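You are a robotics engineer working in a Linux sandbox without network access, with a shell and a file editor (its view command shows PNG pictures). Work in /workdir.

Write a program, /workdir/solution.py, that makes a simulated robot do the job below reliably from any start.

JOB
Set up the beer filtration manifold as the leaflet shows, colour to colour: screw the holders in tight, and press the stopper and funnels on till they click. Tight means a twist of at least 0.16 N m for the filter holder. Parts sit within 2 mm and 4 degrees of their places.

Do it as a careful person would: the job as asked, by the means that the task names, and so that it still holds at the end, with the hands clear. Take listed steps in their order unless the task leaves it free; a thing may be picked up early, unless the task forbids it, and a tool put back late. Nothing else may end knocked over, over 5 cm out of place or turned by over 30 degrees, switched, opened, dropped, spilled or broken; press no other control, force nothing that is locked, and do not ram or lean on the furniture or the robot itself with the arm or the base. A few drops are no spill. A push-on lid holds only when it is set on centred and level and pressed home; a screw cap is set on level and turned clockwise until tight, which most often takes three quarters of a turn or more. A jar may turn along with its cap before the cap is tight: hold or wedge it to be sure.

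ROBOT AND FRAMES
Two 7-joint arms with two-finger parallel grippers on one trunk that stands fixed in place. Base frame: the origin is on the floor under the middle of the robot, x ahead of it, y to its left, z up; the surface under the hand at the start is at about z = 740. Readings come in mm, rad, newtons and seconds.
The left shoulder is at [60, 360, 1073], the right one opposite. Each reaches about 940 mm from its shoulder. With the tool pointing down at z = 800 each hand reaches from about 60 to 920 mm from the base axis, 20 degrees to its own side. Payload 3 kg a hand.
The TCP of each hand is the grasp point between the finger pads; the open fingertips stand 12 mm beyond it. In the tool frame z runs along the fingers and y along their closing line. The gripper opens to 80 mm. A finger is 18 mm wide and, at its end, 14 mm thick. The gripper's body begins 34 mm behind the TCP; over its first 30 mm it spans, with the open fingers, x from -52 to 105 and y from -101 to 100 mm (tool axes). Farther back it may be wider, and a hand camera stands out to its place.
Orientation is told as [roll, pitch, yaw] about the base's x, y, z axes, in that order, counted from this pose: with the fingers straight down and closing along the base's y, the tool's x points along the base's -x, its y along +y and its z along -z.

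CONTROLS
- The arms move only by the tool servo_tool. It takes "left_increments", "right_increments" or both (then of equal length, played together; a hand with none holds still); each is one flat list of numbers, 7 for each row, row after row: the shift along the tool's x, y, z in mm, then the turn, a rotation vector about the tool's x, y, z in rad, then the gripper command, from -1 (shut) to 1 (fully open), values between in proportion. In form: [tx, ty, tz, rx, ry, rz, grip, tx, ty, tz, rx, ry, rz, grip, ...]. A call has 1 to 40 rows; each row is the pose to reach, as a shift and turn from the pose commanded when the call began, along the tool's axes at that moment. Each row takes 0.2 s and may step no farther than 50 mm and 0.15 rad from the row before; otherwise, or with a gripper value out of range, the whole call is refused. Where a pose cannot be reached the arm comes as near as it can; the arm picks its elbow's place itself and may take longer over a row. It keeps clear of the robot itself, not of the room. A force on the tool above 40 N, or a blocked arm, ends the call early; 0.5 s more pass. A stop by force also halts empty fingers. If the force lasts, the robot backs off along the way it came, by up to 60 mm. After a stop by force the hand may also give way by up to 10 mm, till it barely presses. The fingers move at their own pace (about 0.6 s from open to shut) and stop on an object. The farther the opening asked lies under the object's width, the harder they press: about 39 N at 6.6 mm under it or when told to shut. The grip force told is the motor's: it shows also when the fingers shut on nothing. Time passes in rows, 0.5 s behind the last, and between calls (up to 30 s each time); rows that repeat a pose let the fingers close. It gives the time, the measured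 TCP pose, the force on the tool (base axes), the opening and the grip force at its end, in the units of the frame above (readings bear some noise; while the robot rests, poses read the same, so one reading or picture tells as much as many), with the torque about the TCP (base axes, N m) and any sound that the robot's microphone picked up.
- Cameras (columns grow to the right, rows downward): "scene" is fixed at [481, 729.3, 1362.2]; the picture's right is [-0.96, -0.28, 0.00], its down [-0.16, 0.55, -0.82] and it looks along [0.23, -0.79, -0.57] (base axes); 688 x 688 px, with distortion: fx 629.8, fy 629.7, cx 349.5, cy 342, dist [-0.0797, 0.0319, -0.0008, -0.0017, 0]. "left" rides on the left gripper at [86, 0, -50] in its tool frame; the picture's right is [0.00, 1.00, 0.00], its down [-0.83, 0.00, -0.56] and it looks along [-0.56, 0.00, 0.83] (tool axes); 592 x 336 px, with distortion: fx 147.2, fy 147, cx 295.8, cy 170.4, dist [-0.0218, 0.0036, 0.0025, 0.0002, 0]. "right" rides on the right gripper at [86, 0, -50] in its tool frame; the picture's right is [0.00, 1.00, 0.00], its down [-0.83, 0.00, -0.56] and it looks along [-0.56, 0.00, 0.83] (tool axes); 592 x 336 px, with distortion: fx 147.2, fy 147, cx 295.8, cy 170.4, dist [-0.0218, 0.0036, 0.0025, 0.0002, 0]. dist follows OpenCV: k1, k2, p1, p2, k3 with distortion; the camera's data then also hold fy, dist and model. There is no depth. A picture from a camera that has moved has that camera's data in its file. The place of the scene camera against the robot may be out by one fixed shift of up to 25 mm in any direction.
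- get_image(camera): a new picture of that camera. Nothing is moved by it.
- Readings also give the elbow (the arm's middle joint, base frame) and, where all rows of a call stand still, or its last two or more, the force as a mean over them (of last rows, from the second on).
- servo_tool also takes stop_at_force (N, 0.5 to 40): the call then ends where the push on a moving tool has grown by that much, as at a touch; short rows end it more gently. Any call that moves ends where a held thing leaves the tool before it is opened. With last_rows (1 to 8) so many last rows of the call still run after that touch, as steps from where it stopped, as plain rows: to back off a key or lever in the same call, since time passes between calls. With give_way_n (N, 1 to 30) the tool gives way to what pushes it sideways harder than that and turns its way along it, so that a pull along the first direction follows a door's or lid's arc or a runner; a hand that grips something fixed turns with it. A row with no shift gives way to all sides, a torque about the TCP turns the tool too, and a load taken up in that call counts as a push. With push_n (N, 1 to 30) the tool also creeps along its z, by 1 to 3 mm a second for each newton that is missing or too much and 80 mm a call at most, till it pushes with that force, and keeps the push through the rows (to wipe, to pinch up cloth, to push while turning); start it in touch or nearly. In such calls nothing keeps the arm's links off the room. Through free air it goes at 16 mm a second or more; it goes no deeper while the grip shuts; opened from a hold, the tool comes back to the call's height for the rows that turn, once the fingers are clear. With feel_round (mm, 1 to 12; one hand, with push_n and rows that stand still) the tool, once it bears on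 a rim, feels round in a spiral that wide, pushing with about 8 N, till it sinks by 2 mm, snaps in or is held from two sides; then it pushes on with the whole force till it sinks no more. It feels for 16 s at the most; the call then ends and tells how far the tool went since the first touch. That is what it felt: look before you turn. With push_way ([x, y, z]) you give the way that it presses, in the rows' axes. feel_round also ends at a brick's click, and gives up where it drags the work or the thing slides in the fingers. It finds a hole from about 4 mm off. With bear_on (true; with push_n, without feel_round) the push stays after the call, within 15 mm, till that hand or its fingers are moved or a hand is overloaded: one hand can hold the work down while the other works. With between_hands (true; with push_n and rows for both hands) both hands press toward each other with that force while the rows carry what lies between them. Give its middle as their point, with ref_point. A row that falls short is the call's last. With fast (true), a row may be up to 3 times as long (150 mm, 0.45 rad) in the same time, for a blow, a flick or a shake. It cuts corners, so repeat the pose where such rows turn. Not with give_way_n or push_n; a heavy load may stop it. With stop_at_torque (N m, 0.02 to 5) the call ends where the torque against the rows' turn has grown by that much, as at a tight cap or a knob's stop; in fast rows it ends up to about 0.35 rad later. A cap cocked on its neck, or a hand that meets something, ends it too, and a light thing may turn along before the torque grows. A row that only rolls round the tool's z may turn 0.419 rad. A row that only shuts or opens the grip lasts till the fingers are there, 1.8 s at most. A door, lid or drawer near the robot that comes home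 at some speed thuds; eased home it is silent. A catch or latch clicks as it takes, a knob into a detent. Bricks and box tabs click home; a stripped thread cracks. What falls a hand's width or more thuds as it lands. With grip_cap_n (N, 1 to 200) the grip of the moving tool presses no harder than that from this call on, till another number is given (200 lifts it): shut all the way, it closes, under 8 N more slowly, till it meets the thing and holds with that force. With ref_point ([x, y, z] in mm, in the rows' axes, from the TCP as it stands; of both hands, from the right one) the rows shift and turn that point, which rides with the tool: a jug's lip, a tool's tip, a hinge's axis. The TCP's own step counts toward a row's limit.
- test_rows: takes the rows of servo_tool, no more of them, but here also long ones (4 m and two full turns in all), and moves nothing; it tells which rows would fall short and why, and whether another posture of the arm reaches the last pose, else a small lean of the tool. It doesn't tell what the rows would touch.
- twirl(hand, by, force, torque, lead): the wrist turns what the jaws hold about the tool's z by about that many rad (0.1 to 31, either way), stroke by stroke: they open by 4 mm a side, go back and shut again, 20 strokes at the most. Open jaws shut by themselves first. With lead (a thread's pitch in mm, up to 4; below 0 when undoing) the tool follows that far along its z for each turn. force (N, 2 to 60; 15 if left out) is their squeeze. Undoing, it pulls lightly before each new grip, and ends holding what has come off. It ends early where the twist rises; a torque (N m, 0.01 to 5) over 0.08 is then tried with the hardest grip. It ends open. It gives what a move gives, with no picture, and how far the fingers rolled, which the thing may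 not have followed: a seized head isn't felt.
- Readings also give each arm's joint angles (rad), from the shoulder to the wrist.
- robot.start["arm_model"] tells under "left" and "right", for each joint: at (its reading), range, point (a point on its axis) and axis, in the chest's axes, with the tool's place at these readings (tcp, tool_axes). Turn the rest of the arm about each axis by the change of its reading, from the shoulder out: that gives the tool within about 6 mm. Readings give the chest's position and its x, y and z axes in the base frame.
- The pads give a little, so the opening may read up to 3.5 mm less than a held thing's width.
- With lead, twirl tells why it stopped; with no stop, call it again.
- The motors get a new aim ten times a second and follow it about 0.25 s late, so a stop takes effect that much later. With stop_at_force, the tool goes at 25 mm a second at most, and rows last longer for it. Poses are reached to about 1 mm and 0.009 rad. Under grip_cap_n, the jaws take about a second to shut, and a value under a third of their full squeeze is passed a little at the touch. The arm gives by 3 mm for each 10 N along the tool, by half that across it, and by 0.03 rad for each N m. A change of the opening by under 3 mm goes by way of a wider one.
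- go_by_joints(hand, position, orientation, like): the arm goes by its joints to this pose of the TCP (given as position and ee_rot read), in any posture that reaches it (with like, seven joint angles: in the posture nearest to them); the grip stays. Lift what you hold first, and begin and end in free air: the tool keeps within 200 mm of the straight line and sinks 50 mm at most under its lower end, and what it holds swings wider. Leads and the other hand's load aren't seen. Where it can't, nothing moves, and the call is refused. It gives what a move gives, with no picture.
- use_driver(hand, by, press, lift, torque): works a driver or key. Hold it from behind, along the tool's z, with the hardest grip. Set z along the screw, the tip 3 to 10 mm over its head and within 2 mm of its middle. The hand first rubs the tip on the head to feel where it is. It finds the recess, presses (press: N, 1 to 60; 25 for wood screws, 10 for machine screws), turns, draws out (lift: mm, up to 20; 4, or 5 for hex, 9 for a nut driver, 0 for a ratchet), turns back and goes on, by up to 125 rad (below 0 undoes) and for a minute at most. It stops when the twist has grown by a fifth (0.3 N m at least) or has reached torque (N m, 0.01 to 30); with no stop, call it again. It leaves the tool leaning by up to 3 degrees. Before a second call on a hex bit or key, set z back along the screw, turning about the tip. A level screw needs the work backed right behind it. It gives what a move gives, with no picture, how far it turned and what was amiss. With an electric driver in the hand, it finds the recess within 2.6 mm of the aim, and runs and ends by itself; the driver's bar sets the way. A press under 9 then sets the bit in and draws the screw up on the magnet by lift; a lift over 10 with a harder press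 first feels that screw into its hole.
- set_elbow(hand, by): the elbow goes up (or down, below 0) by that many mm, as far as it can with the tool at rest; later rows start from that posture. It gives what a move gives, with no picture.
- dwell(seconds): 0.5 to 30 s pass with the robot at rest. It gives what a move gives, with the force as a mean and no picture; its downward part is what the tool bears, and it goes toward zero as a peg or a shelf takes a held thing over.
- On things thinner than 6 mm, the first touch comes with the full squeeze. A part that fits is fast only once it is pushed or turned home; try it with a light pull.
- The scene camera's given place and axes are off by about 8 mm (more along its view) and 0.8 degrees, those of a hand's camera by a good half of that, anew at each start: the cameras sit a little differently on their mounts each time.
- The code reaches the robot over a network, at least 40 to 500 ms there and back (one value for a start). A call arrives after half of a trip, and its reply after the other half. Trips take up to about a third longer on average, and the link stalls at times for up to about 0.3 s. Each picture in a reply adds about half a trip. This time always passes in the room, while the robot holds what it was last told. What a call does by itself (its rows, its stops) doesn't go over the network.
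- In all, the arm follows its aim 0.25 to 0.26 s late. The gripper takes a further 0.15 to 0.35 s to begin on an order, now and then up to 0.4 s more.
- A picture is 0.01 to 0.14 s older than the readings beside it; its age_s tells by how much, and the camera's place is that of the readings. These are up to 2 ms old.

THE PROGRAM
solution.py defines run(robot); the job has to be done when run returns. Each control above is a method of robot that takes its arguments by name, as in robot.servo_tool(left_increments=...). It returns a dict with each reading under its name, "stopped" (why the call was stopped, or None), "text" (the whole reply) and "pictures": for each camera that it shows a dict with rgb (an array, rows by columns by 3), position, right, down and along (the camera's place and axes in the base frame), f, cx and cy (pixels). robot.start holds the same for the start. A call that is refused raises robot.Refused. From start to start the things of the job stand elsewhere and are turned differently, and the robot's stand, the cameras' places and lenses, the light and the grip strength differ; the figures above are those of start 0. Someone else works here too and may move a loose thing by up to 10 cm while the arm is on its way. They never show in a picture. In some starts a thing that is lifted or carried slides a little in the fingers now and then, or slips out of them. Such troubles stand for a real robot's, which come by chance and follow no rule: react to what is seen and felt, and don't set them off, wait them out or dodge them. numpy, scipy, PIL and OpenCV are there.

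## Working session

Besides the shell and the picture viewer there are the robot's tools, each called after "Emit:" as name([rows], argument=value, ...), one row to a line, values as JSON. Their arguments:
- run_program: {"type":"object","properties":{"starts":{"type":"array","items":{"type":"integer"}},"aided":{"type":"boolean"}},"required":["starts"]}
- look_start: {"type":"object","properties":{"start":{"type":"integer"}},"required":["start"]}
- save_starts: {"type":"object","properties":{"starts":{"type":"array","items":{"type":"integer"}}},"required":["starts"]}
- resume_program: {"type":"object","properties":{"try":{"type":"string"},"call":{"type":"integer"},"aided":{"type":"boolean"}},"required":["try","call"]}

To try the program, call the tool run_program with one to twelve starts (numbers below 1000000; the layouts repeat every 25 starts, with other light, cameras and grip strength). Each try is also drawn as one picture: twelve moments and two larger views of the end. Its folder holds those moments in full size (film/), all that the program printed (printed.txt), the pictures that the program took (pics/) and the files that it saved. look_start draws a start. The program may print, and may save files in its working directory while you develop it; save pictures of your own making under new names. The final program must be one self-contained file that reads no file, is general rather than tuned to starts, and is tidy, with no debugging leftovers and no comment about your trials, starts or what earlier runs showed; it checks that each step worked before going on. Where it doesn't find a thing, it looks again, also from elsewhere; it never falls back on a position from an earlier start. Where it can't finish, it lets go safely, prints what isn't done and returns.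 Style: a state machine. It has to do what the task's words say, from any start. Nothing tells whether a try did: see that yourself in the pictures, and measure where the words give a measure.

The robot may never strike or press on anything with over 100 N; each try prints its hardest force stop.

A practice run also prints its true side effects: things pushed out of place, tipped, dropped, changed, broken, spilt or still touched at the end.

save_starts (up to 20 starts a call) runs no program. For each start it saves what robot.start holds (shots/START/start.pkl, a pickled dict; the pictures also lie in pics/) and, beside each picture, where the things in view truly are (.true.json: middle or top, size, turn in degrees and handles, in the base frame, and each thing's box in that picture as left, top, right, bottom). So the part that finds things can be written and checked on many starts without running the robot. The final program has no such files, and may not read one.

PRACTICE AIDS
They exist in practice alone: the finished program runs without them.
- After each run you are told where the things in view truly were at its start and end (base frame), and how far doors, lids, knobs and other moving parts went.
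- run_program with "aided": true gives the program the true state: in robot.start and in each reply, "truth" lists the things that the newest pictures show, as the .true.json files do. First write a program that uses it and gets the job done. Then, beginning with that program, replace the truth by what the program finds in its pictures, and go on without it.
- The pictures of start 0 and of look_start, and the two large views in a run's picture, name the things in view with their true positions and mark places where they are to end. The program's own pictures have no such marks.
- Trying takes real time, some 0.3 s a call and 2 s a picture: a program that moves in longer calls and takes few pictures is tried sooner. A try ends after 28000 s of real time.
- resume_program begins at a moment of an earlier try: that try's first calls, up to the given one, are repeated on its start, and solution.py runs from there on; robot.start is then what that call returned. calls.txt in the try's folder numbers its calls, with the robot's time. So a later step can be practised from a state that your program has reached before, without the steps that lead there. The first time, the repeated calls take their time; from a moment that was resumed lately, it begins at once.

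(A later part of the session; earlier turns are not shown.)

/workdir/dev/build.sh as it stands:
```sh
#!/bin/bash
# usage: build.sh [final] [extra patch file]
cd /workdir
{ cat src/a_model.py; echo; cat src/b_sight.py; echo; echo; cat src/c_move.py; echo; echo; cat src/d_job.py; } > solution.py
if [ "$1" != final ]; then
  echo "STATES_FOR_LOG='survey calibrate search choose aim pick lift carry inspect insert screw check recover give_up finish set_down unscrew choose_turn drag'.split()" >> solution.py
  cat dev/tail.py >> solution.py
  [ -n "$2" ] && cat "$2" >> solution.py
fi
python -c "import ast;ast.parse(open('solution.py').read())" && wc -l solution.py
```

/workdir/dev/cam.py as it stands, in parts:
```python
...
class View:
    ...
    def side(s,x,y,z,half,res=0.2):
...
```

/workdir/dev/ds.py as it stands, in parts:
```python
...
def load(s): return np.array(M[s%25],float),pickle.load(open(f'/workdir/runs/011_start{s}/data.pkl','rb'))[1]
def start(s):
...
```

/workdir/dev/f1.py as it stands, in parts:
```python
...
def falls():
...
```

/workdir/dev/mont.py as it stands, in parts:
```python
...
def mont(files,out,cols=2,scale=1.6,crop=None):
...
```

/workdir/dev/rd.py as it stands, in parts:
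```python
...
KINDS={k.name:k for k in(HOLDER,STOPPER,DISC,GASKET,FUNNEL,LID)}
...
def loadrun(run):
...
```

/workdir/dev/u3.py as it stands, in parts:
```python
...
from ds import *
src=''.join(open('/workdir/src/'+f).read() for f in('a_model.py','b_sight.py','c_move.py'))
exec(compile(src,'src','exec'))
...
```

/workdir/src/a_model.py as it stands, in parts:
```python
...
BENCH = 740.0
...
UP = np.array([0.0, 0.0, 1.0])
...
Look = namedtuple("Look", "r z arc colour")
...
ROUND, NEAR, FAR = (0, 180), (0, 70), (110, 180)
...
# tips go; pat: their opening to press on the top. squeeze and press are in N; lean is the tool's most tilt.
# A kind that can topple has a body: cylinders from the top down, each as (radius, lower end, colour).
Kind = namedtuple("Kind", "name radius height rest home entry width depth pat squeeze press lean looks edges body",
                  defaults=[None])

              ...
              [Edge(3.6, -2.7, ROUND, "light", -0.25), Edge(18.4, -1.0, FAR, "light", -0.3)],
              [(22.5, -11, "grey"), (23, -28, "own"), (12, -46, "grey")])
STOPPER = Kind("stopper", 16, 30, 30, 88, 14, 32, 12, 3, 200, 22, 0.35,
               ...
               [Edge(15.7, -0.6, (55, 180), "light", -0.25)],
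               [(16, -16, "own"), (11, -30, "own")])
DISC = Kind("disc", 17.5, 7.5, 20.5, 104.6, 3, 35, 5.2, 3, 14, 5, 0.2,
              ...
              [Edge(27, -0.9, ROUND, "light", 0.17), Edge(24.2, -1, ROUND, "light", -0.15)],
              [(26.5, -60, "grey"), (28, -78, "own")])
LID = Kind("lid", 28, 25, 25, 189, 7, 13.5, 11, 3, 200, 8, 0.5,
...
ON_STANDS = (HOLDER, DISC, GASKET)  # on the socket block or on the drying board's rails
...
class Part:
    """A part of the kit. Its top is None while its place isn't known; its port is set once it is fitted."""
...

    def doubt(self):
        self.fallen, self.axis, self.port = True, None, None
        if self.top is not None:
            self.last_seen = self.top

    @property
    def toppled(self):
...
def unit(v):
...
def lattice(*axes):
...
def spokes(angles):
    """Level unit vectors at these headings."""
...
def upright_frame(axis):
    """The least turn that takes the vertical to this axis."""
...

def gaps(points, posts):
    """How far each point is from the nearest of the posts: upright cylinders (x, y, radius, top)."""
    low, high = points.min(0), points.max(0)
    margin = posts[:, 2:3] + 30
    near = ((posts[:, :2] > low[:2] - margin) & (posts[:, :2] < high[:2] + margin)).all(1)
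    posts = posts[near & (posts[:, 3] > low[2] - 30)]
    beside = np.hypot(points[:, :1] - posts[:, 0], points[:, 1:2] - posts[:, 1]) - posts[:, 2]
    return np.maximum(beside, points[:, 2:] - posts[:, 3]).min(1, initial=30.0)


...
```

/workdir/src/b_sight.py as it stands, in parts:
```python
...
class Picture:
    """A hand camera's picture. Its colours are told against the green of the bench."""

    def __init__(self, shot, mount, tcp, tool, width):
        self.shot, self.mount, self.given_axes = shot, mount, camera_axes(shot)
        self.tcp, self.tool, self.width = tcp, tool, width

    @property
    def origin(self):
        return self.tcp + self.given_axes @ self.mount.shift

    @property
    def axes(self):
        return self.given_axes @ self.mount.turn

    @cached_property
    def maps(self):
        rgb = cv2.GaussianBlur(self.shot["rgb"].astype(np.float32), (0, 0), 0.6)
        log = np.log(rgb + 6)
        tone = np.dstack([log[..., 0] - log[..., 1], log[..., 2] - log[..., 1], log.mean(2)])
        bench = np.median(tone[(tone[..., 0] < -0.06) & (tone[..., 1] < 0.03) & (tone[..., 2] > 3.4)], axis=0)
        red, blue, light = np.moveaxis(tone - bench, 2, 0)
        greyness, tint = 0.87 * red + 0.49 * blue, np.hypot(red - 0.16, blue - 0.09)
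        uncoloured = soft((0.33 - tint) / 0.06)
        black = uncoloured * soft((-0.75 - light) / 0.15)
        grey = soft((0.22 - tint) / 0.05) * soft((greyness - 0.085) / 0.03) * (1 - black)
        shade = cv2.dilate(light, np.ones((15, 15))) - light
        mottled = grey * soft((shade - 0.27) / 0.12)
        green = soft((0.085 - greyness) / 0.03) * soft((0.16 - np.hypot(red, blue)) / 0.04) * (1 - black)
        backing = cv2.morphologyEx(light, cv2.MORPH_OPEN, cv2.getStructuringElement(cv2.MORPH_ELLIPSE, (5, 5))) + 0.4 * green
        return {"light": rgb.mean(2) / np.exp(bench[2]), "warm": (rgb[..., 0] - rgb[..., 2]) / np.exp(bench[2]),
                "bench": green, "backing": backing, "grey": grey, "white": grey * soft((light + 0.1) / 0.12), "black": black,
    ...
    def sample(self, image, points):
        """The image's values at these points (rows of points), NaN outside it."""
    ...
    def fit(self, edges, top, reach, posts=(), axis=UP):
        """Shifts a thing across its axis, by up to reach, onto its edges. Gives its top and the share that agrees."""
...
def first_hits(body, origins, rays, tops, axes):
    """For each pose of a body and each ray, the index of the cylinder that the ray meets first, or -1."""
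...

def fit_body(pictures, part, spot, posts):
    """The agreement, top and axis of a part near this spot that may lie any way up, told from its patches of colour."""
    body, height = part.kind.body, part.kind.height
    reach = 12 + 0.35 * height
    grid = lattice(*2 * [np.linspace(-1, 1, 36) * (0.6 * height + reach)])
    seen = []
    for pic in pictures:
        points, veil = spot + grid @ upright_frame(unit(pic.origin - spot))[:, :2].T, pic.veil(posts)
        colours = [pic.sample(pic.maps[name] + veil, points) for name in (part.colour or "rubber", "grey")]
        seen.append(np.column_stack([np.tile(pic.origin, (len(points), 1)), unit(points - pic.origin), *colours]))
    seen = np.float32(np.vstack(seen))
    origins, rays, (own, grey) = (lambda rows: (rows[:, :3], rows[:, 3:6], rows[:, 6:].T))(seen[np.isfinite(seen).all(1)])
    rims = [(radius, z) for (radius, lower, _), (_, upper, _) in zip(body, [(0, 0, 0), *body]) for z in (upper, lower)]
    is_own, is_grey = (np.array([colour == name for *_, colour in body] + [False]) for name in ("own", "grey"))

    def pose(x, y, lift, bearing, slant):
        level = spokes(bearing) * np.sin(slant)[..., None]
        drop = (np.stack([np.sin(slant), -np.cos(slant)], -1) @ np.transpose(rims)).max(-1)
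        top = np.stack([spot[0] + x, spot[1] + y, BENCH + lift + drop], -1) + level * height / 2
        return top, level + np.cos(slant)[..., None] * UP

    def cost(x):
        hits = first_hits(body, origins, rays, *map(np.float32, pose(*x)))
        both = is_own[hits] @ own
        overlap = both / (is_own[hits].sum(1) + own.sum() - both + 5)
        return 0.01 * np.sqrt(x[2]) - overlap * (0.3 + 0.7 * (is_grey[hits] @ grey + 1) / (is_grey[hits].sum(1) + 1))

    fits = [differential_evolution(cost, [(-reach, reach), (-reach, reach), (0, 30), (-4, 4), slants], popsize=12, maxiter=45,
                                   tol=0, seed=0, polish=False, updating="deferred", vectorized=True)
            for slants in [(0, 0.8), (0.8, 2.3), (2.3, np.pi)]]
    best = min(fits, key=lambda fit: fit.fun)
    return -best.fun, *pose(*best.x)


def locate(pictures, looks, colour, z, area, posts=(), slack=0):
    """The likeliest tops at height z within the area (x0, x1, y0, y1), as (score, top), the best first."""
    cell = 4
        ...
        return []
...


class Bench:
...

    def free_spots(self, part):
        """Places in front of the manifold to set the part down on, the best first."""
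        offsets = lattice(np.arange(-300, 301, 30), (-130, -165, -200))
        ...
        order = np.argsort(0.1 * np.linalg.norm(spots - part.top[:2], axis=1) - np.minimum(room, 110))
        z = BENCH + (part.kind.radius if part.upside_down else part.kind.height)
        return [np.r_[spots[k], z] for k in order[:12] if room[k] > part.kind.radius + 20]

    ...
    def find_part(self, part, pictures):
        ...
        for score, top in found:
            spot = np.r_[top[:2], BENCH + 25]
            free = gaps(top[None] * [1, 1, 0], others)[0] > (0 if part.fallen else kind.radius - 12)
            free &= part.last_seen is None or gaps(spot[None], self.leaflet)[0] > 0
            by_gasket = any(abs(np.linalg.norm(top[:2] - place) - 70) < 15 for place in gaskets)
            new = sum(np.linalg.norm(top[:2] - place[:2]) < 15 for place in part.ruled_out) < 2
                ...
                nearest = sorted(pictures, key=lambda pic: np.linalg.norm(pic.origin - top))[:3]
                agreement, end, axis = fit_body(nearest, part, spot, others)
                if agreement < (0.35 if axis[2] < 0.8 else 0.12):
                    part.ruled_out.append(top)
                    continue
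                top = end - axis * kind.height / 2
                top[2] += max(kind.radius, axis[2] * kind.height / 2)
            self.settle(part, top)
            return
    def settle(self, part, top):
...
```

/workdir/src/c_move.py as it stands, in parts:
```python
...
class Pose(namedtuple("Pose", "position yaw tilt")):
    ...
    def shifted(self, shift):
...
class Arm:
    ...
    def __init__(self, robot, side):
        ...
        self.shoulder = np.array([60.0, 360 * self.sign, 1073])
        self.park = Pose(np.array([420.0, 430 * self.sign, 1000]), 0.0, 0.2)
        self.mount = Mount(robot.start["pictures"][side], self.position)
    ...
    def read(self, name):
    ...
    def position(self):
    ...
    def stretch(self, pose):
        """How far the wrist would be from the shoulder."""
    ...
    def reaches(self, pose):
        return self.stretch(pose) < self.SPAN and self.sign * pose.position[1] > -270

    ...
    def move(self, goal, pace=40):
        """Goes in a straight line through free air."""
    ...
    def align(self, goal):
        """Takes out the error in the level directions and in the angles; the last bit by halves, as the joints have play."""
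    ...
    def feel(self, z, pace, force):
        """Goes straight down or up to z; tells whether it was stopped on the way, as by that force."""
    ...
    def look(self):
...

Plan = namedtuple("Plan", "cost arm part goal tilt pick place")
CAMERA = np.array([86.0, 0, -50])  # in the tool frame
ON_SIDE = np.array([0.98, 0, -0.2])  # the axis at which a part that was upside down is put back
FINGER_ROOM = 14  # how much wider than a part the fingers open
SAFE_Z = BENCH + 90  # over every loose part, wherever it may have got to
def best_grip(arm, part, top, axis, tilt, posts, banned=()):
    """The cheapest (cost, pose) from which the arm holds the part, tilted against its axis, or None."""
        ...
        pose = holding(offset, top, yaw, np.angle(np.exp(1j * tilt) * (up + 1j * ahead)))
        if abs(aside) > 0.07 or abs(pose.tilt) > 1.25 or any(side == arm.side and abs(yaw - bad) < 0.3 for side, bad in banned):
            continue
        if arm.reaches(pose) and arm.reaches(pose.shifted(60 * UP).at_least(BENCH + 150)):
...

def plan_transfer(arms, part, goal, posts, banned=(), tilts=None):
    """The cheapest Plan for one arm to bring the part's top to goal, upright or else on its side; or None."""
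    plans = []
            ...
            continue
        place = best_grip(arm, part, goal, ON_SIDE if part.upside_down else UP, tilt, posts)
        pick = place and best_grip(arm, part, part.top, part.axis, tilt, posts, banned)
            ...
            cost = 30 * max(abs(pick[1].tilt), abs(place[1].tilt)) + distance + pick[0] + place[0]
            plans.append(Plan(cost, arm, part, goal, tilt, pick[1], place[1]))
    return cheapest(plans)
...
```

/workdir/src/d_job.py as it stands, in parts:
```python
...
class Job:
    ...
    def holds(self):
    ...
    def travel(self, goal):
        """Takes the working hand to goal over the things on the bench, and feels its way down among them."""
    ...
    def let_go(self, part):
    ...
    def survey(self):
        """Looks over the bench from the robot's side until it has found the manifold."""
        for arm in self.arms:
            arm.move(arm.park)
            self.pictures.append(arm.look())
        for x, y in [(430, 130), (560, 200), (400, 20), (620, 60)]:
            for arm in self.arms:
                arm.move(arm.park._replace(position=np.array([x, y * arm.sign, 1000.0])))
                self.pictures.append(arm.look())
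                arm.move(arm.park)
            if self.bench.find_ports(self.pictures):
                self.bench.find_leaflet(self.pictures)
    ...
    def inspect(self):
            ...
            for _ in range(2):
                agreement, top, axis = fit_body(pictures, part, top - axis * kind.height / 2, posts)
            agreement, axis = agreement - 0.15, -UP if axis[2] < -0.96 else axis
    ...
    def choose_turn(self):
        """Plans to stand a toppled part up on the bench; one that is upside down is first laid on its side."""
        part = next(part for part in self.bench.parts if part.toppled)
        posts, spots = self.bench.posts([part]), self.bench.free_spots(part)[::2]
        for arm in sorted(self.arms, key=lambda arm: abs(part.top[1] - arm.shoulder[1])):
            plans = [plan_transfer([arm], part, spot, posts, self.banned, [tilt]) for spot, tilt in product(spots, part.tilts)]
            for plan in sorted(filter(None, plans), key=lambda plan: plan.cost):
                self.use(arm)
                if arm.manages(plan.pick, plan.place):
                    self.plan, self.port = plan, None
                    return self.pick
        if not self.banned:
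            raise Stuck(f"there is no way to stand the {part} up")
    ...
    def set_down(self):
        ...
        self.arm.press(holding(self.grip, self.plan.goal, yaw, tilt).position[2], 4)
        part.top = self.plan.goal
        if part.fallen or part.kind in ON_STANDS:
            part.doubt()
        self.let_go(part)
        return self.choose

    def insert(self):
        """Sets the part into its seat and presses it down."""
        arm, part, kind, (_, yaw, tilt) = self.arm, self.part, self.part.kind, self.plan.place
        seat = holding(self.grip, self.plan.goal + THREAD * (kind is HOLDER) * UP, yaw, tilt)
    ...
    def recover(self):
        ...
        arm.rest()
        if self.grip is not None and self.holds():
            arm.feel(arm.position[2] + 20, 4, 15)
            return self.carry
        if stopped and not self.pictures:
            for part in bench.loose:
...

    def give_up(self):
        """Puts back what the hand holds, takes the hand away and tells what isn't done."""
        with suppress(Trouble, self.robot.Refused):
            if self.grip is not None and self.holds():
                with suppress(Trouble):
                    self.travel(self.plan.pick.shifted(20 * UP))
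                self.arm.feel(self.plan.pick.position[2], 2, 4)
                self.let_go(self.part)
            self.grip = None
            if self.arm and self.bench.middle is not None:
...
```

View /workdir/dev/a.png

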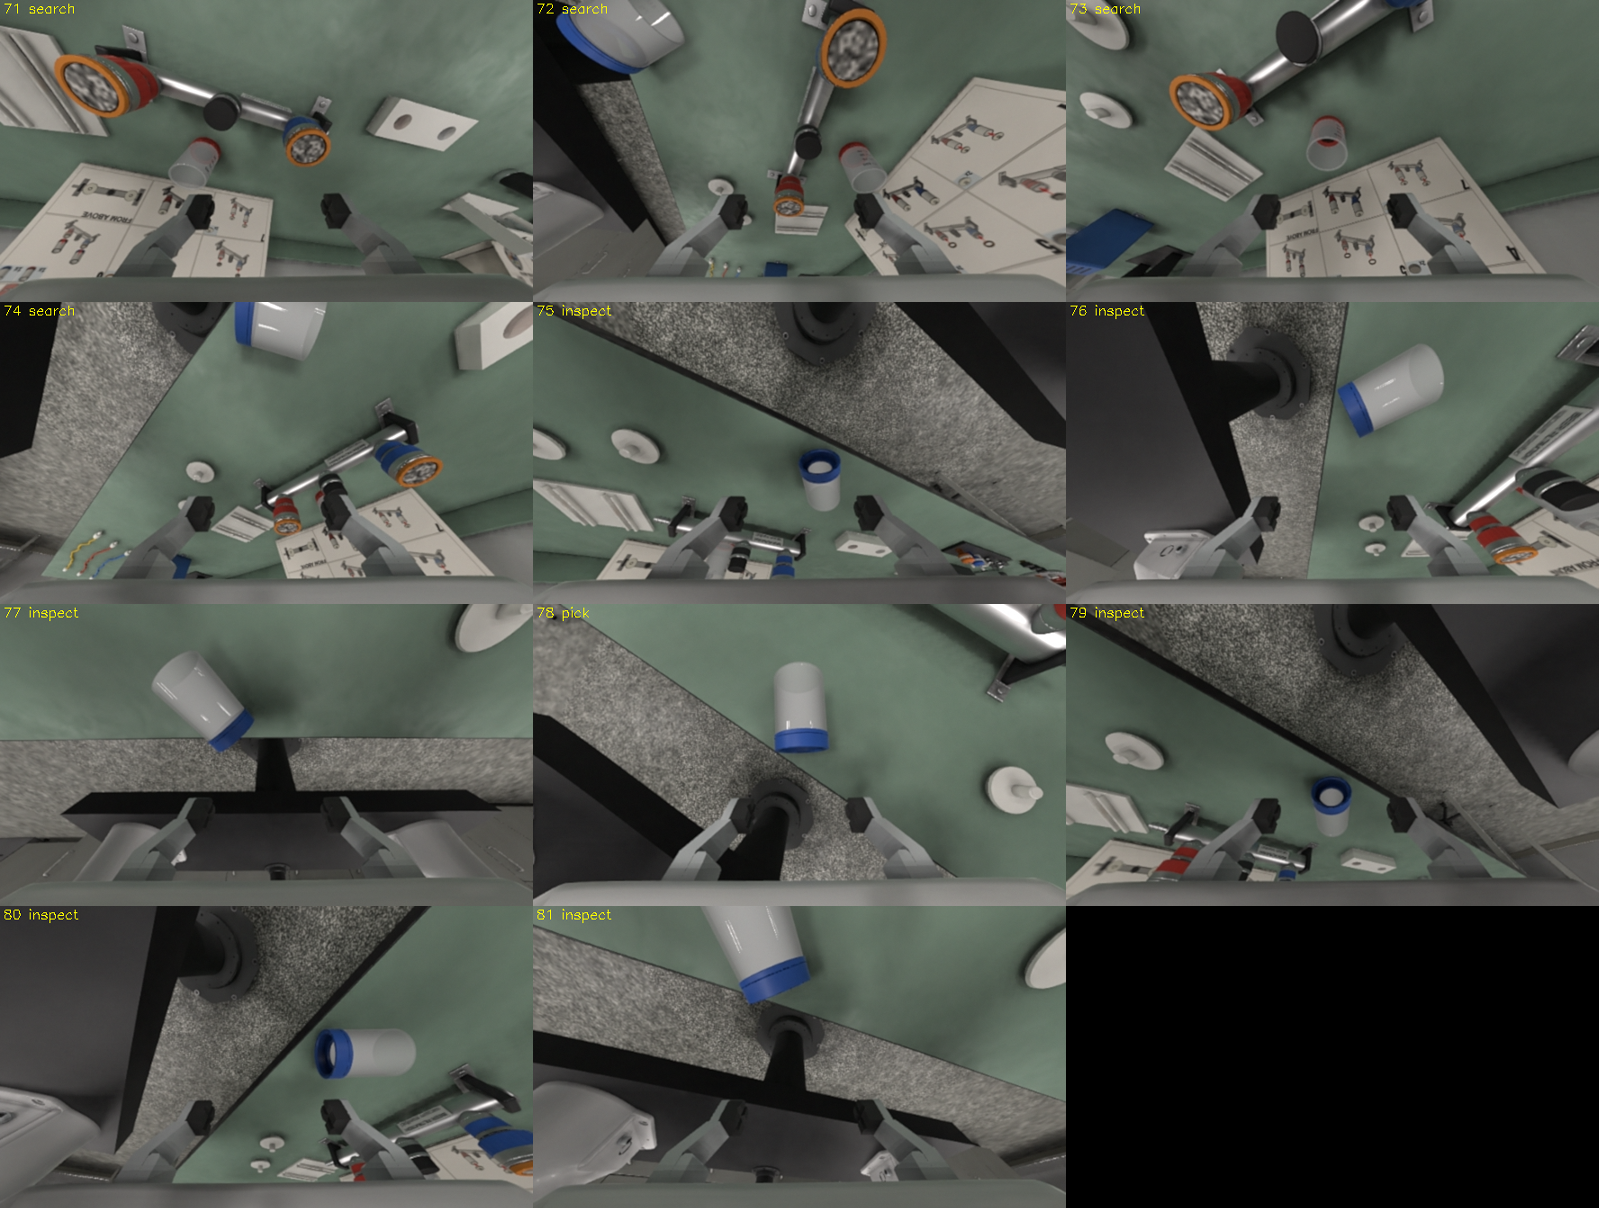

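```bash
cd /workdir/dev; python - <<'E'
from mont import mont
import glob
fs=[sorted(glob.glob(f'/workdir/shots/{i}/pics/*scene.png'))[0] for i in (1,4,7,10,13,16,19,22,24)]
mont(fs,'a.png',3,0.75)
E
python - <<'E'
import json,glob,collections
c=collections.defaultdict(list)
for i in range(25):
    for f in glob.glob(f'/workdir/shots/{i}/pics/*scene.true.json'):
        T=json.load(open(f)); T=T if isinstance(T,list) else T.get('things',T)
        for t in T: c[t['name']].append((i,t.get('centre'),t.get('foot_top_z')))
for k,v in c.items(): print(k,len(v),v[0])
E
```

```text
sintered disc 50 (0, [748.0, -336.0, 757.0], [753.0, 760.0])
gasket ring 50 (0, [678.0, -338.0, 755.0], [753.0, 758.0])
funnel lid 50 (0, [615.0, -72.0, 752.0], [740.0, 765.0])
filter holder 50 (0, [717.0, 335.0, 769.0], [746.0, 792.0])
filter funnel 50 (0, [865.0, 295.0, 779.0], [740.0, 818.0])
rubber stopper 25 (0, [513.0, -175.0, 755.0], [740.0, 770.0])
drying board 25 (0, [713.0, -379.0, 746.0], [740.0, 753.0])
socket block 24 (0, [713.0, 290.0, 752.0], [740.0, 764.0])
manifold leaflet 15 (1, [769.0, 154.0, 873.0], [740.0, 1005.0])
air filter 6 (2, [515.0, 645.0, 769.0], [748.0, 791.0])
stirrer motor 5 (2, [630.0, 670.0, 778.0], [740.0, 816.0])
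sparger tube 2 (2, [735.0, 695.0, 829.0], [752.0, 906.0])
```

View /workdir/dev/a.png

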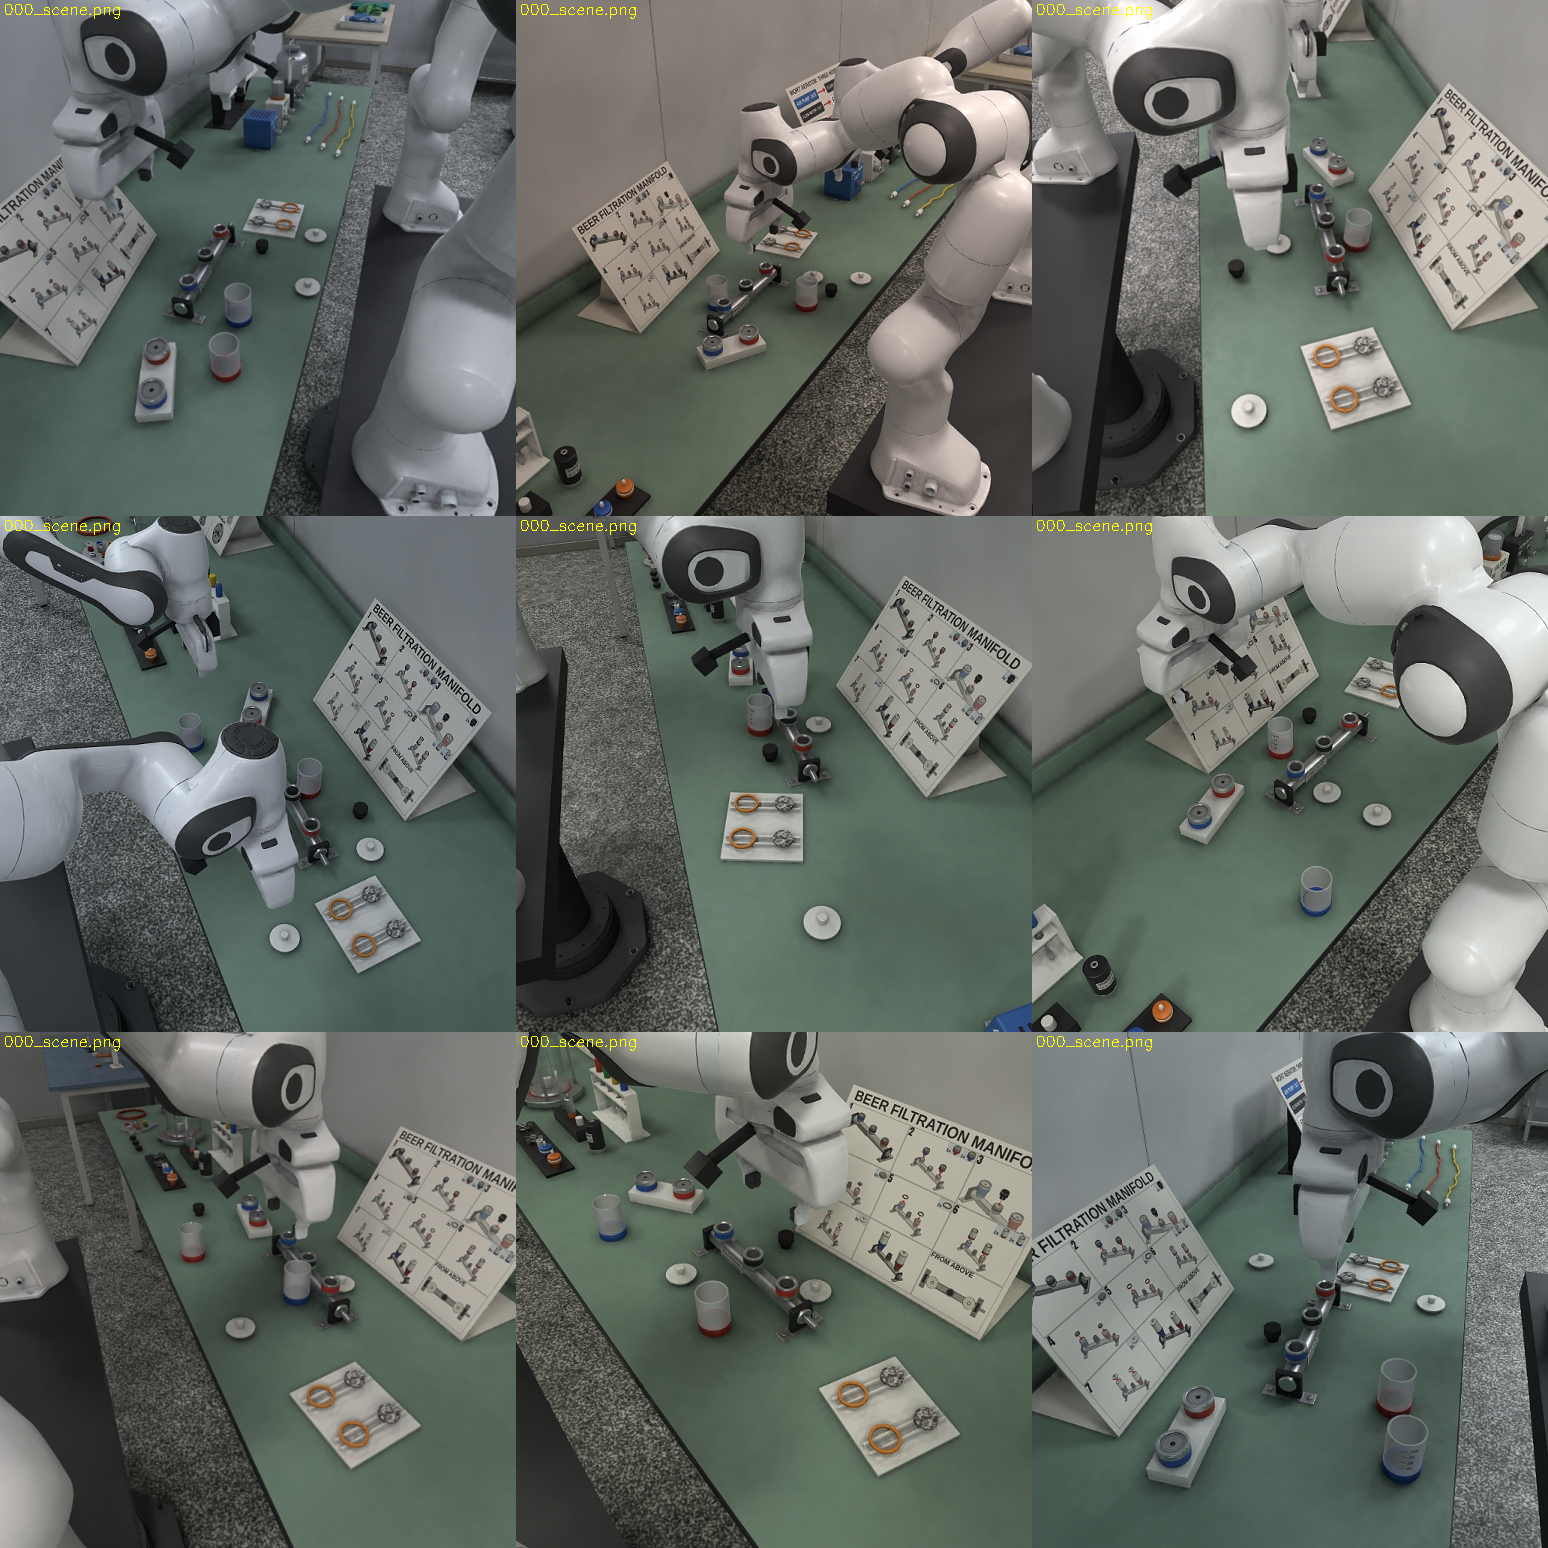

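```bash
cd /workdir; grep -h "test " runs/02[0-3]_start*/log.txt | sed -E 's/row [0-9, ]+ \(//' | cut -c1-150 | sed -E 's/[0-9.]+ mm.*//; s/row [0-9]+//' | sort | uniq -c | sort -rn | head -20; python - <<'E'
import pickle,numpy as np
s=pickle.load(open('/workdir/shots/0/start.pkl','rb'))
print(s['arm_model']['left']); 
E
```

```text
     24    test left hand would fall short: : joint 2, 7 at its end (1 is at the shoulder); short by 
      7    test left hand would fall short: : joint 7 at its end (1 is at the shoulder); short by 
      5    test every row is in reach None
      4    test right hand would fall short: : the arm would meet the other arm; short by 
      2    test right hand would fall short: : the arm would meet the other arm 'row 4, 5, 6, 7, 8, 9, 10, 11, 12, 13, 1
{'at': [0.38554, -0.1206, 0.09512, 2.24764, 0.01344, 1.01439, 0.47281], 'range': [[-2.86234, 2.86234], [-1.72788, 1.72788], [-2.86234, 2.86234], [0.10472, 3.03687], [-2.86234, 2.86234], [-0.57596, 3.12414], [-3.64774, 2.07694]], 'point': [[60.0, 360.0, 0.0], [60.0, 360.0, 0.0], [24.8, 374.3, 313.7], [97.4, 336.4, 323.6], [425.9, 167.1, 190.8], [425.9, 167.1, 190.8], [504.2, 127.0, 83.7]], 'axis': [[0.0, 0.0, -1.0], [0.376, 0.9266, 0.0], [0.1115, -0.0453, -0.9927], [0.4617, 0.887, 0.0114], [-0.7559, 0.3867, 0.5283], [0.4554, 0.8903, 0.0], [0.0001, -0.0001, 1.0]], 'slides': [False, False, False, False, False, False, False], 'tcp': [504.2, 127.0, -16.3], 'tool_axes': [[-1.0, 0.0, 0.0001], [0.0, 1.0, 0.0001], [-0.0001, 0.0001, -1.0]]}
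```

```bash
cd /workdir; cp -r src dev/src_v3; python - <<'E'
import re
def sub(f,a,b):
    s=open(f).read(); assert s.count(a)==1,(f,a,s.count(a)); open(f,'w').write(s.replace(a,b))
A,B,C,D=('src/'+n for n in('a_model.py','b_sight.py','c_move.py','d_job.py'))
sub(A,'''    @property
    def tilts(self):
        """The tilts of the tool against the part's axis that are worth trying, the best first."""
        if self.upside_down:
            return [-2.3, 2.6] if self.kind.height - self.depth < 34 else []
        if self.toppled:
            return [sign * size for size in np.arange(0.4, 1.25, 0.1) for sign in (-1, 1)]
        return [tilt for tilt in (0, -0.1, 0.1, -0.2, 0.2, -0.35, 0.35, -0.5, 0.5) if abs(tilt) <= self.kind.lean]

    @property
    def depth(self):
        """A part that has left its stand leaves no room for the fingertips under it."""
        return min(self.kind.depth, self.kind.height - 1.3) if self.fallen else self.kind.depth
''','''    @property
    def tilts(self):
        """The tilts of the tool against an upright part that are worth trying, the best first."""
        return [tilt for tilt in (0, -0.1, 0.1, -0.2, 0.2, -0.35, 0.35, -0.5, 0.5) if abs(tilt) <= self.kind.lean]

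    @property
    def turns(self):
        """The axes to give a toppled part, with the tool's tilts against them: nearer upright, or else as it lies."""
        slant = np.arccos(self.axis[2])
        as_it_lies = np.array([np.sin(slant), 0, np.cos(slant)]), np.outer(slant + np.array([0, -0.3, 0.3]), (-1, 1)).ravel()
        if self.upside_down:
            return [(unit(np.array([1, 0, -0.2])), (-2.3, 2.6)), as_it_lies]
        return [(UP, np.outer(np.arange(0.4, 1.25, 0.1), (-1, 1)).ravel()), as_it_lies]

    @property
    def depth(self):
        """A part that has left its stand leaves no room for the fingertips under it."""
        if self.upside_down:
            return max(self.kind.depth, self.kind.height - 24)
        return min(self.kind.depth, self.kind.height - 1.3) if self.fallen else self.kind.depth
''')
sub(A,'''def gaps(points, posts):''','''def rest_height(kind, slant):
    """How high the middle of a part's top is over the ground that it rests on with its axis at this slant."""
    body = kind.body or [(kind.radius, -kind.height, None)]
    rims = [(radius, z) for (radius, lower, _), (_, upper, _) in zip(body, [(0, 0, 0), *body]) for z in (upper, lower)]
    return (np.stack([np.sin(slant), -np.cos(slant)], -1) @ np.transpose(rims)).max(-1)


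def gaps(points, posts):''')
sub(A,'''# A kind that can topple has a body: cylinders from the top down, each as (radius, lower end, colour).
Kind = namedtuple("Kind", "name radius height rest home entry width depth pat squeeze press lean looks edges body",
                  defaults=[None])''','''# A kind that can topple has a body: cylinders from the top down, each as (radius, lower end, colour);
# band: how far under the top the middle of its own colour is.
Kind = namedtuple("Kind", "name radius height rest home entry width depth pat squeeze press lean looks edges body band",
                  defaults=[None, 0])''')
sub(A,'(12, -46, "grey")])','(12, -46, "grey")], 19)')
sub(A,'(11, -30, "own")])','(11, -30, "own")], 13)')
sub(A,'(28, -78, "own")])','(28, -78, "own")], 69)')
s=open(B).read()
i=s.index('def fit_body'); j=s.index('def locate')
s=s[:i]+'''def fit_body(pictures, part, spot, posts):
    """The agreement, top and axis of a part that may lie any way up, told from its patch of colour near this spot."""
    kind, reach = part.kind, 26
    spot = np.r_[spot[:2], BENCH + kind.radius]
    grid = lattice(*2 * [np.linspace(-1, 1, 36) * (reach + 0.7 * kind.height)])
    seen = []
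    for pic in pictures:
        points, veil = spot + grid @ upright_frame(unit(pic.origin - spot))[:, :2].T, pic.veil(posts)
        colours = [pic.sample(pic.maps[name] + veil, points) for name in (part.colour or "rubber", "grey")]
        seen.append(np.column_stack([np.tile(pic.origin, (len(points), 1)), unit(points - pic.origin), *colours]))
    seen = np.float32(np.vstack(seen))
    seen = seen[np.isfinite(seen).all(1)]
    origins, rays, own, grey = seen[:, :3], seen[:, 3:6], seen[:, 6], seen[:, 7]
    is_own, is_grey = (np.array([colour == name for *_, colour in kind.body] + [False]) for name in ("own", "grey"))

    def pose(x, y, lift, bearing, slant):
        level = spokes(bearing) * np.sin(slant)[..., None]
        top = np.stack([spot[0] + x, spot[1] + y, BENCH + lift + rest_height(kind, slant)], -1) + level * kind.band
        return top, level + np.cos(slant)[..., None] * UP

    def cost(x):
        hits = first_hits(kind.body, origins, rays, *map(np.float32, pose(*x)))
        both = is_own[hits] @ own
        overlap = both / (is_own[hits].sum(1) + own.sum() - both + 5)
        return 0.01 * np.sqrt(x[2]) - overlap * (0.3 + 0.7 * (is_grey[hits] @ grey + 1) / (is_grey[hits].sum(1) + 1))

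    fits = [differential_evolution(cost, [(-reach, reach), (-reach, reach), (0, 30), bearings, slants], popsize=12,
                                   maxiter=40, tol=0, seed=0, polish=False, updating="deferred", vectorized=True)
            for bearings, slants in [((-4, 4), (0, 0.8)), ((-2, 2), (0.8, 2.3)), ((1, 5), (0.8, 2.3)), ((-4, 4), (2.3, np.pi))]]
    best = min(fits, key=lambda fit: fit.fun)
    return -best.fun, *pose(*best.x)


'''+s[j:]
open(B,'w').write(s)
sub(B,'''                agreement, end, axis = fit_body(nearest, part, spot, others)
                if agreement < (0.35 if axis[2] < 0.8 else 0.12):
                    part.ruled_out.append(top)
                    continue
                top = end - axis * kind.height / 2
                top[2] += max(kind.radius, axis[2] * kind.height / 2)
''','''                agreement, end, axis = fit_body(nearest, part, top, others)
                if agreement < (0.35 if axis[2] < 0.8 else 0.12):
                    part.ruled_out.append(top)
                    continue
                top = end - axis * kind.band
                top[2] = max(end[2], top[2] + kind.radius)
''')
sub(B,'''            spot = np.r_[top[:2], BENCH + 25]
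            free = gaps(top[None] * [1, 1, 0], others)[0] > (0 if part.fallen else kind.radius - 12)
            free &= part.last_seen is None or gaps(spot[None], self.leaflet)[0] > 0
''','''            free = gaps(top[None] * [1, 1, 0], others)[0] > (0 if part.fallen else kind.radius - 12)
            free &= part.last_seen is None or gaps(np.array([[*top[:2], BENCH + 25]]), self.leaflet)[0] > 0
''')
sub(B,'''    def free_spots(self, part):
        """Places in front of the manifold to set the part down on, the best first."""''','''    def free_spots(self, part, axis=UP):
        """Places in front of the manifold for the part's top, to set it down with this axis; the best first."""''')
sub(B,'''        z = BENCH + (part.kind.radius if part.upside_down else part.kind.height)
        return [np.r_[spots[k], z] for k in order[:12] if room[k] > part.kind.radius + 20]''','''        z, middle = BENCH + rest_height(part.kind, np.arccos(axis[2])), axis[:2] * part.kind.height / 2
        return [np.r_[spots[k] + middle, z] for k in order[:12] if room[k] > part.kind.radius + 20]''')
sub(C,'np.array([420.0, 430 * self.sign, 1000])','np.array([370.0, 530 * self.sign, 1010])')
sub(C,'''        return self.stretch(pose) < self.SPAN and self.sign * pose.position[1] > -270''','''        wrist = pose.position - self.WRIST * pose.axes[:, 2]
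        return self.stretch(pose) < self.SPAN and min(self.sign * pose.position[1], self.sign * wrist[1]) > -270''')
sub(C,'''ON_SIDE = np.array([0.98, 0, -0.2])  # the axis at which a part that was upside down is put back
''','')
sub(C,'''def plan_transfer(arms, part, goal, posts, banned=(), tilts=None):
    """The cheapest Plan for one arm to bring the part's top to goal, upright or else on its side; or None."""''','''def plan_transfer(arms, part, goal, posts, banned=(), axis=UP, tilts=None):
    """The cheapest Plan for one arm to bring the part's top to goal with this axis, or None."""''')
sub(C,'best_grip(arm, part, goal, ON_SIDE if part.upside_down else UP, tilt, posts)','best_grip(arm, part, goal, axis, tilt, posts, banned)')
sub(C,'''        if abs(aside) > 0.07 or abs(pose.tilt) > 1.25 or any(side == arm.side and abs(yaw - bad) < 0.3 for side, bad in banned):
            continue''','''        shunned = any(side == arm.side and abs(yaw - bad) < 0.3 for side, bad in banned)
        if shunned or abs(aside) > 0.07 or abs(pose.tilt) > 1.25:
            continue''')
sub(D,'''        for arm in self.arms:
            arm.move(arm.park)
            self.pictures.append(arm.look())
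        for x, y in [(430, 130), (560, 200), (400, 20), (620, 60)]:
            for arm in self.arms:
                arm.move(arm.park._replace(position=np.array([x, y * arm.sign, 1000.0])))
                self.pictures.append(arm.look())
                arm.move(arm.park)
''','''        for arm in self.arms:
            arm.move(arm.park)
        for views in [(420, 430), (430, 130)], [(560, 200)], [(400, 20)], [(620, 60)]:
            for arm in self.arms:
                for x, y in views:
                    arm.move(arm.park._replace(position=np.array([x, y * arm.sign, 1000.0])))
                    self.pictures.append(arm.look())
                arm.move(arm.park)
''')
sub(D,'fit_body(pictures, part, top - axis * kind.height / 2, posts)','fit_body(pictures, part, top - axis * kind.band, posts)')
sub(D,'''        """Plans to stand a toppled part up on the bench; one that is upside down is first laid on its side."""
        part = next(part for part in self.bench.parts if part.toppled)
        posts, spots = self.bench.posts([part]), self.bench.free_spots(part)[::2]
        for arm in sorted(self.arms, key=lambda arm: abs(part.top[1] - arm.shoulder[1])):
            plans = [plan_transfer([arm], part, spot, posts, self.banned, [tilt]) for spot, tilt in product(spots, part.tilts)]
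''','''        """Plans a move that brings a toppled part nearer to standing upright on the bench."""
        part = next(part for part in self.bench.parts if part.toppled)
        posts, arms = self.bench.posts([part]), sorted(self.arms, key=lambda arm: abs(part.top[1] - arm.shoulder[1]))
        for (axis, tilts), arm in product(part.turns, arms):
            plans = [plan_transfer([arm], part, spot, posts, self.banned, axis, [tilt])
                     for spot, tilt in product(self.bench.free_spots(part, axis)[::2], tilts)]
''')
sub(D,'''                    self.plan, self.port = plan, None
                    return self.pick''','''                    self.plan, self.port = plan, None
                    self.detours += 1
                    return self.pick''')
sub(D,'''        part.top = self.plan.goal
        if part.fallen or part.kind in ON_STANDS:
            part.doubt()
        self.let_go(part)
        return self.choose
''','''        self.let_go(part)
        part.top = self.plan.goal - part.kind.band * spokes(yaw) * 0
        if part.fallen or part.kind in ON_STANDS:
            part.doubt()
        return self.choose
''')
E
cat dev/f3.py | head -30; cat dev/f4.py | head -40
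```

```text
import f2
from f2 import *
F=[f for f in falls() if f['kind']=='stopper' and f['tilt']>20]
for body in [[(16,-16,'own'),(12,-30,'own')],[(16,-16,'own'),(11,-30,'own')],[(16,-14,'own'),(11,-30,'own')],[(16,-18,'own'),(11,-30,'own')],[(16,-18,'own'),(12,-30,'own')],[(16,-20,'own'),(12,-30,'own')],[(15.5,-17,'own'),(10.5,-30,'own')],[(16.5,-17,'own'),(11.5,-30,'own')]]:
    BODY['stopper']=body; S=[]
    for f in F:
        S.append(fit_body([v['P'] for v in f['views']],STOPPER,'black',f['centre'],np.zeros((0,4)),8,40,dbg=[f['tilt']])[0])
    print(body,np.round(S,3),np.mean(S))
import f2
from f2 import *
F=[f for f in falls() if f['kind']=='stopper']
ims=[]
for f in F:
    s,top,axis=fit_body([v['P'] for v in f['views']],STOPPER,'rubber',f['centre'],np.zeros((0,4)),8,40)
    print(f['tilt'],round(np.degrees(np.arccos(axis[2]))),f2.ALT,top-axis*15-f['centre'])
    if f['tilt']>20:
        for e in f['views']:
            im,A=crop(e,f['centre'],30,200); ims.append(np.uint8(np.clip(im*2.0,0,255)))
            m=cv2.warpAffine(e['P'].maps['rubber'],A,(200,200)); ims.append(np.uint8(np.dstack([m]*3)*255))
mont(ims,'a.png',6,1)
```

```bash
cd /workdir; cat > dev/ed.py <<'E'
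def sub(f,a,b):
    s=open(f).read(); assert s.count(a)==1,(f,a,s.count(a)); open(f,'w').write(s.replace(a,b))
A,B,C,D=('/workdir/src/'+n for n in('a_model.py','b_sight.py','c_move.py','d_job.py'))
E
cd dev; python - <<'E'
from ed import *
sub(A,'''    def doubt(self):
        self.fallen, self.axis, self.port = True, None, None
        if self.top is not None:
            self.last_seen = self.top
''','''    def doubt(self):
        """Keeps of the part's pose only a point to look at: its top, or one over its colour if it has toppled."""
        if self.top is not None:
            self.top = self.last_seen = self.top + (self.kind.radius * UP - self.kind.band * self.axis if self.toppled else 0)
        self.fallen, self.axis, self.port = True, None, None
''')
sub(B,'''                    continue
                top = end - axis * kind.band
                top[2] = max(end[2], top[2] + kind.radius)
            self.settle(part, top)
            return
''','''                    continue
                top, part.axis = end, axis
            self.settle(part, top)
            if part.fallen:
                part.doubt()
            return
''')
sub(C,'"cost arm part goal tilt pick place"','"cost arm part goal axis tilt pick place"')
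sub(C,'Plan(cost, arm, part, goal, tilt,','Plan(cost, arm, part, goal, axis, tilt,')
sub(D,'''        part.top = self.plan.goal - part.kind.band * spokes(yaw) * 0
''','''        part.top, part.axis = self.plan.goal, self.plan.axis
''')
sub(D,'''        if self.grip is not None and self.holds():
            arm.feel(arm.position[2] + 20, 4, 15)
            return self.carry
''','''        if self.grip is not None and self.holds():
            arm.feel(arm.position[2] + 20, 4, 15)
            return self.put_back
''')
sub(D,'''    def give_up(self):
        """Puts back what the hand holds, takes the hand away and tells what isn't done."""
        with suppress(Trouble, self.robot.Refused):
            if self.grip is not None and self.holds():
                with suppress(Trouble):
                    self.travel(self.plan.pick.shifted(20 * UP))
                self.arm.feel(self.plan.pick.position[2], 2, 4)
                self.let_go(self.part)
''','''    def put_back(self):
        """Returns the part to where it was taken from, so that another way can be planned."""
        pick, part = self.plan.pick, self.part
        with suppress(Trouble):
            self.travel(pick.shifted(20 * UP))
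            self.arm.align(pick)
        self.arm.feel(min(pick.position[2], self.arm.position[2]) - 3, 2, 4)
        part.top = self.arm.position + self.arm.pose.axes @ self.grip
        self.let_go(part)
        part.doubt()
        self.banned.append((self.arm.side, self.plan.place.yaw))
        return self.choose

    def give_up(self):
        """Puts back what the hand holds, takes the hand away and tells what isn't done."""
        with suppress(Trouble, self.robot.Refused):
            if self.grip is not None and self.holds():
                self.put_back()
''')
E
sed -i 's/choose_turn drag/choose_turn put_back drag/' build.sh
cat > g2.py <<'E'
from f1 import *
import time
F=[f for f in falls() if f['kind'] in('holder','funnel','stopper') and len(f['views'])==3 and f['centre'][2]>700]
D=loadrun('023_start5')
F+=[dict(kind='funnel',colour='blue',centre=np.array([390,98,768.]),tilt=91,views=D[75:78],run='a',spot0=np.array([346.7,39,811])),dict(kind='funnel',colour='blue',centre=np.array([390,98,768.]),tilt=91,views=D[79:82],run='b',spot0=np.array([305,38.,784]))]
rng=np.random.default_rng(0)
for f in F:
    k=KINDS[f['kind']]; p=Part(k,f['colour']); P=[e['P'] for e in f['views']]
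    c=locate(P,[Look(4,0,ROUND,p.colour or 'rubber')],None,BENCH+25,(f['centre'][0]-70,f['centre'][0]+70,f['centre'][1]-70,f['centre'][1]+70),(),8)
    top=f.get('spot0',c[0][1] if c else f['centre']); axis=UP; t0=time.time(); o=[]
    for _ in range(2):
        a,top,axis=fit_body(P,p,top-axis*k.band,()); o.append(f"{a:.2f} tilt {np.degrees(np.arccos(axis[2])):.0f} cd {top-axis*k.height/2-f['centre']}")
    print(f['run'],f['kind'],f['tilt'],len(c),*o,'%.1fs'%(time.time()-t0),sep=' | ')
E
python g2.py
```

```text
Still running in the background as job /tmp/bash_jobs.1000/793b75a540db (pid 5758).
```

```bash
ps aux --sort=-%cpu | head -4 | cut -c1-150; free -m; cat /tmp/bash_jobs.1000/793b75a540db/stdout /tmp/bash_jobs.1000/793b75a540db/stderr
```

```text
USER       PID %CPU %MEM    VSZ   RSS TTY      STAT START   TIME COMMAND
root         1  0.5  0.3  68268 13796 ?        S<Ll Dec21   2:00 /process_api --firecracker-init --addr 0.0.0.0:2024 --max-ws-buffer-size 32768 --bloc
               total        used        free      shared  buff/cache   available
Mem:            3984        2159        1846          13         204        1825
Swap:              0           0           0
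```

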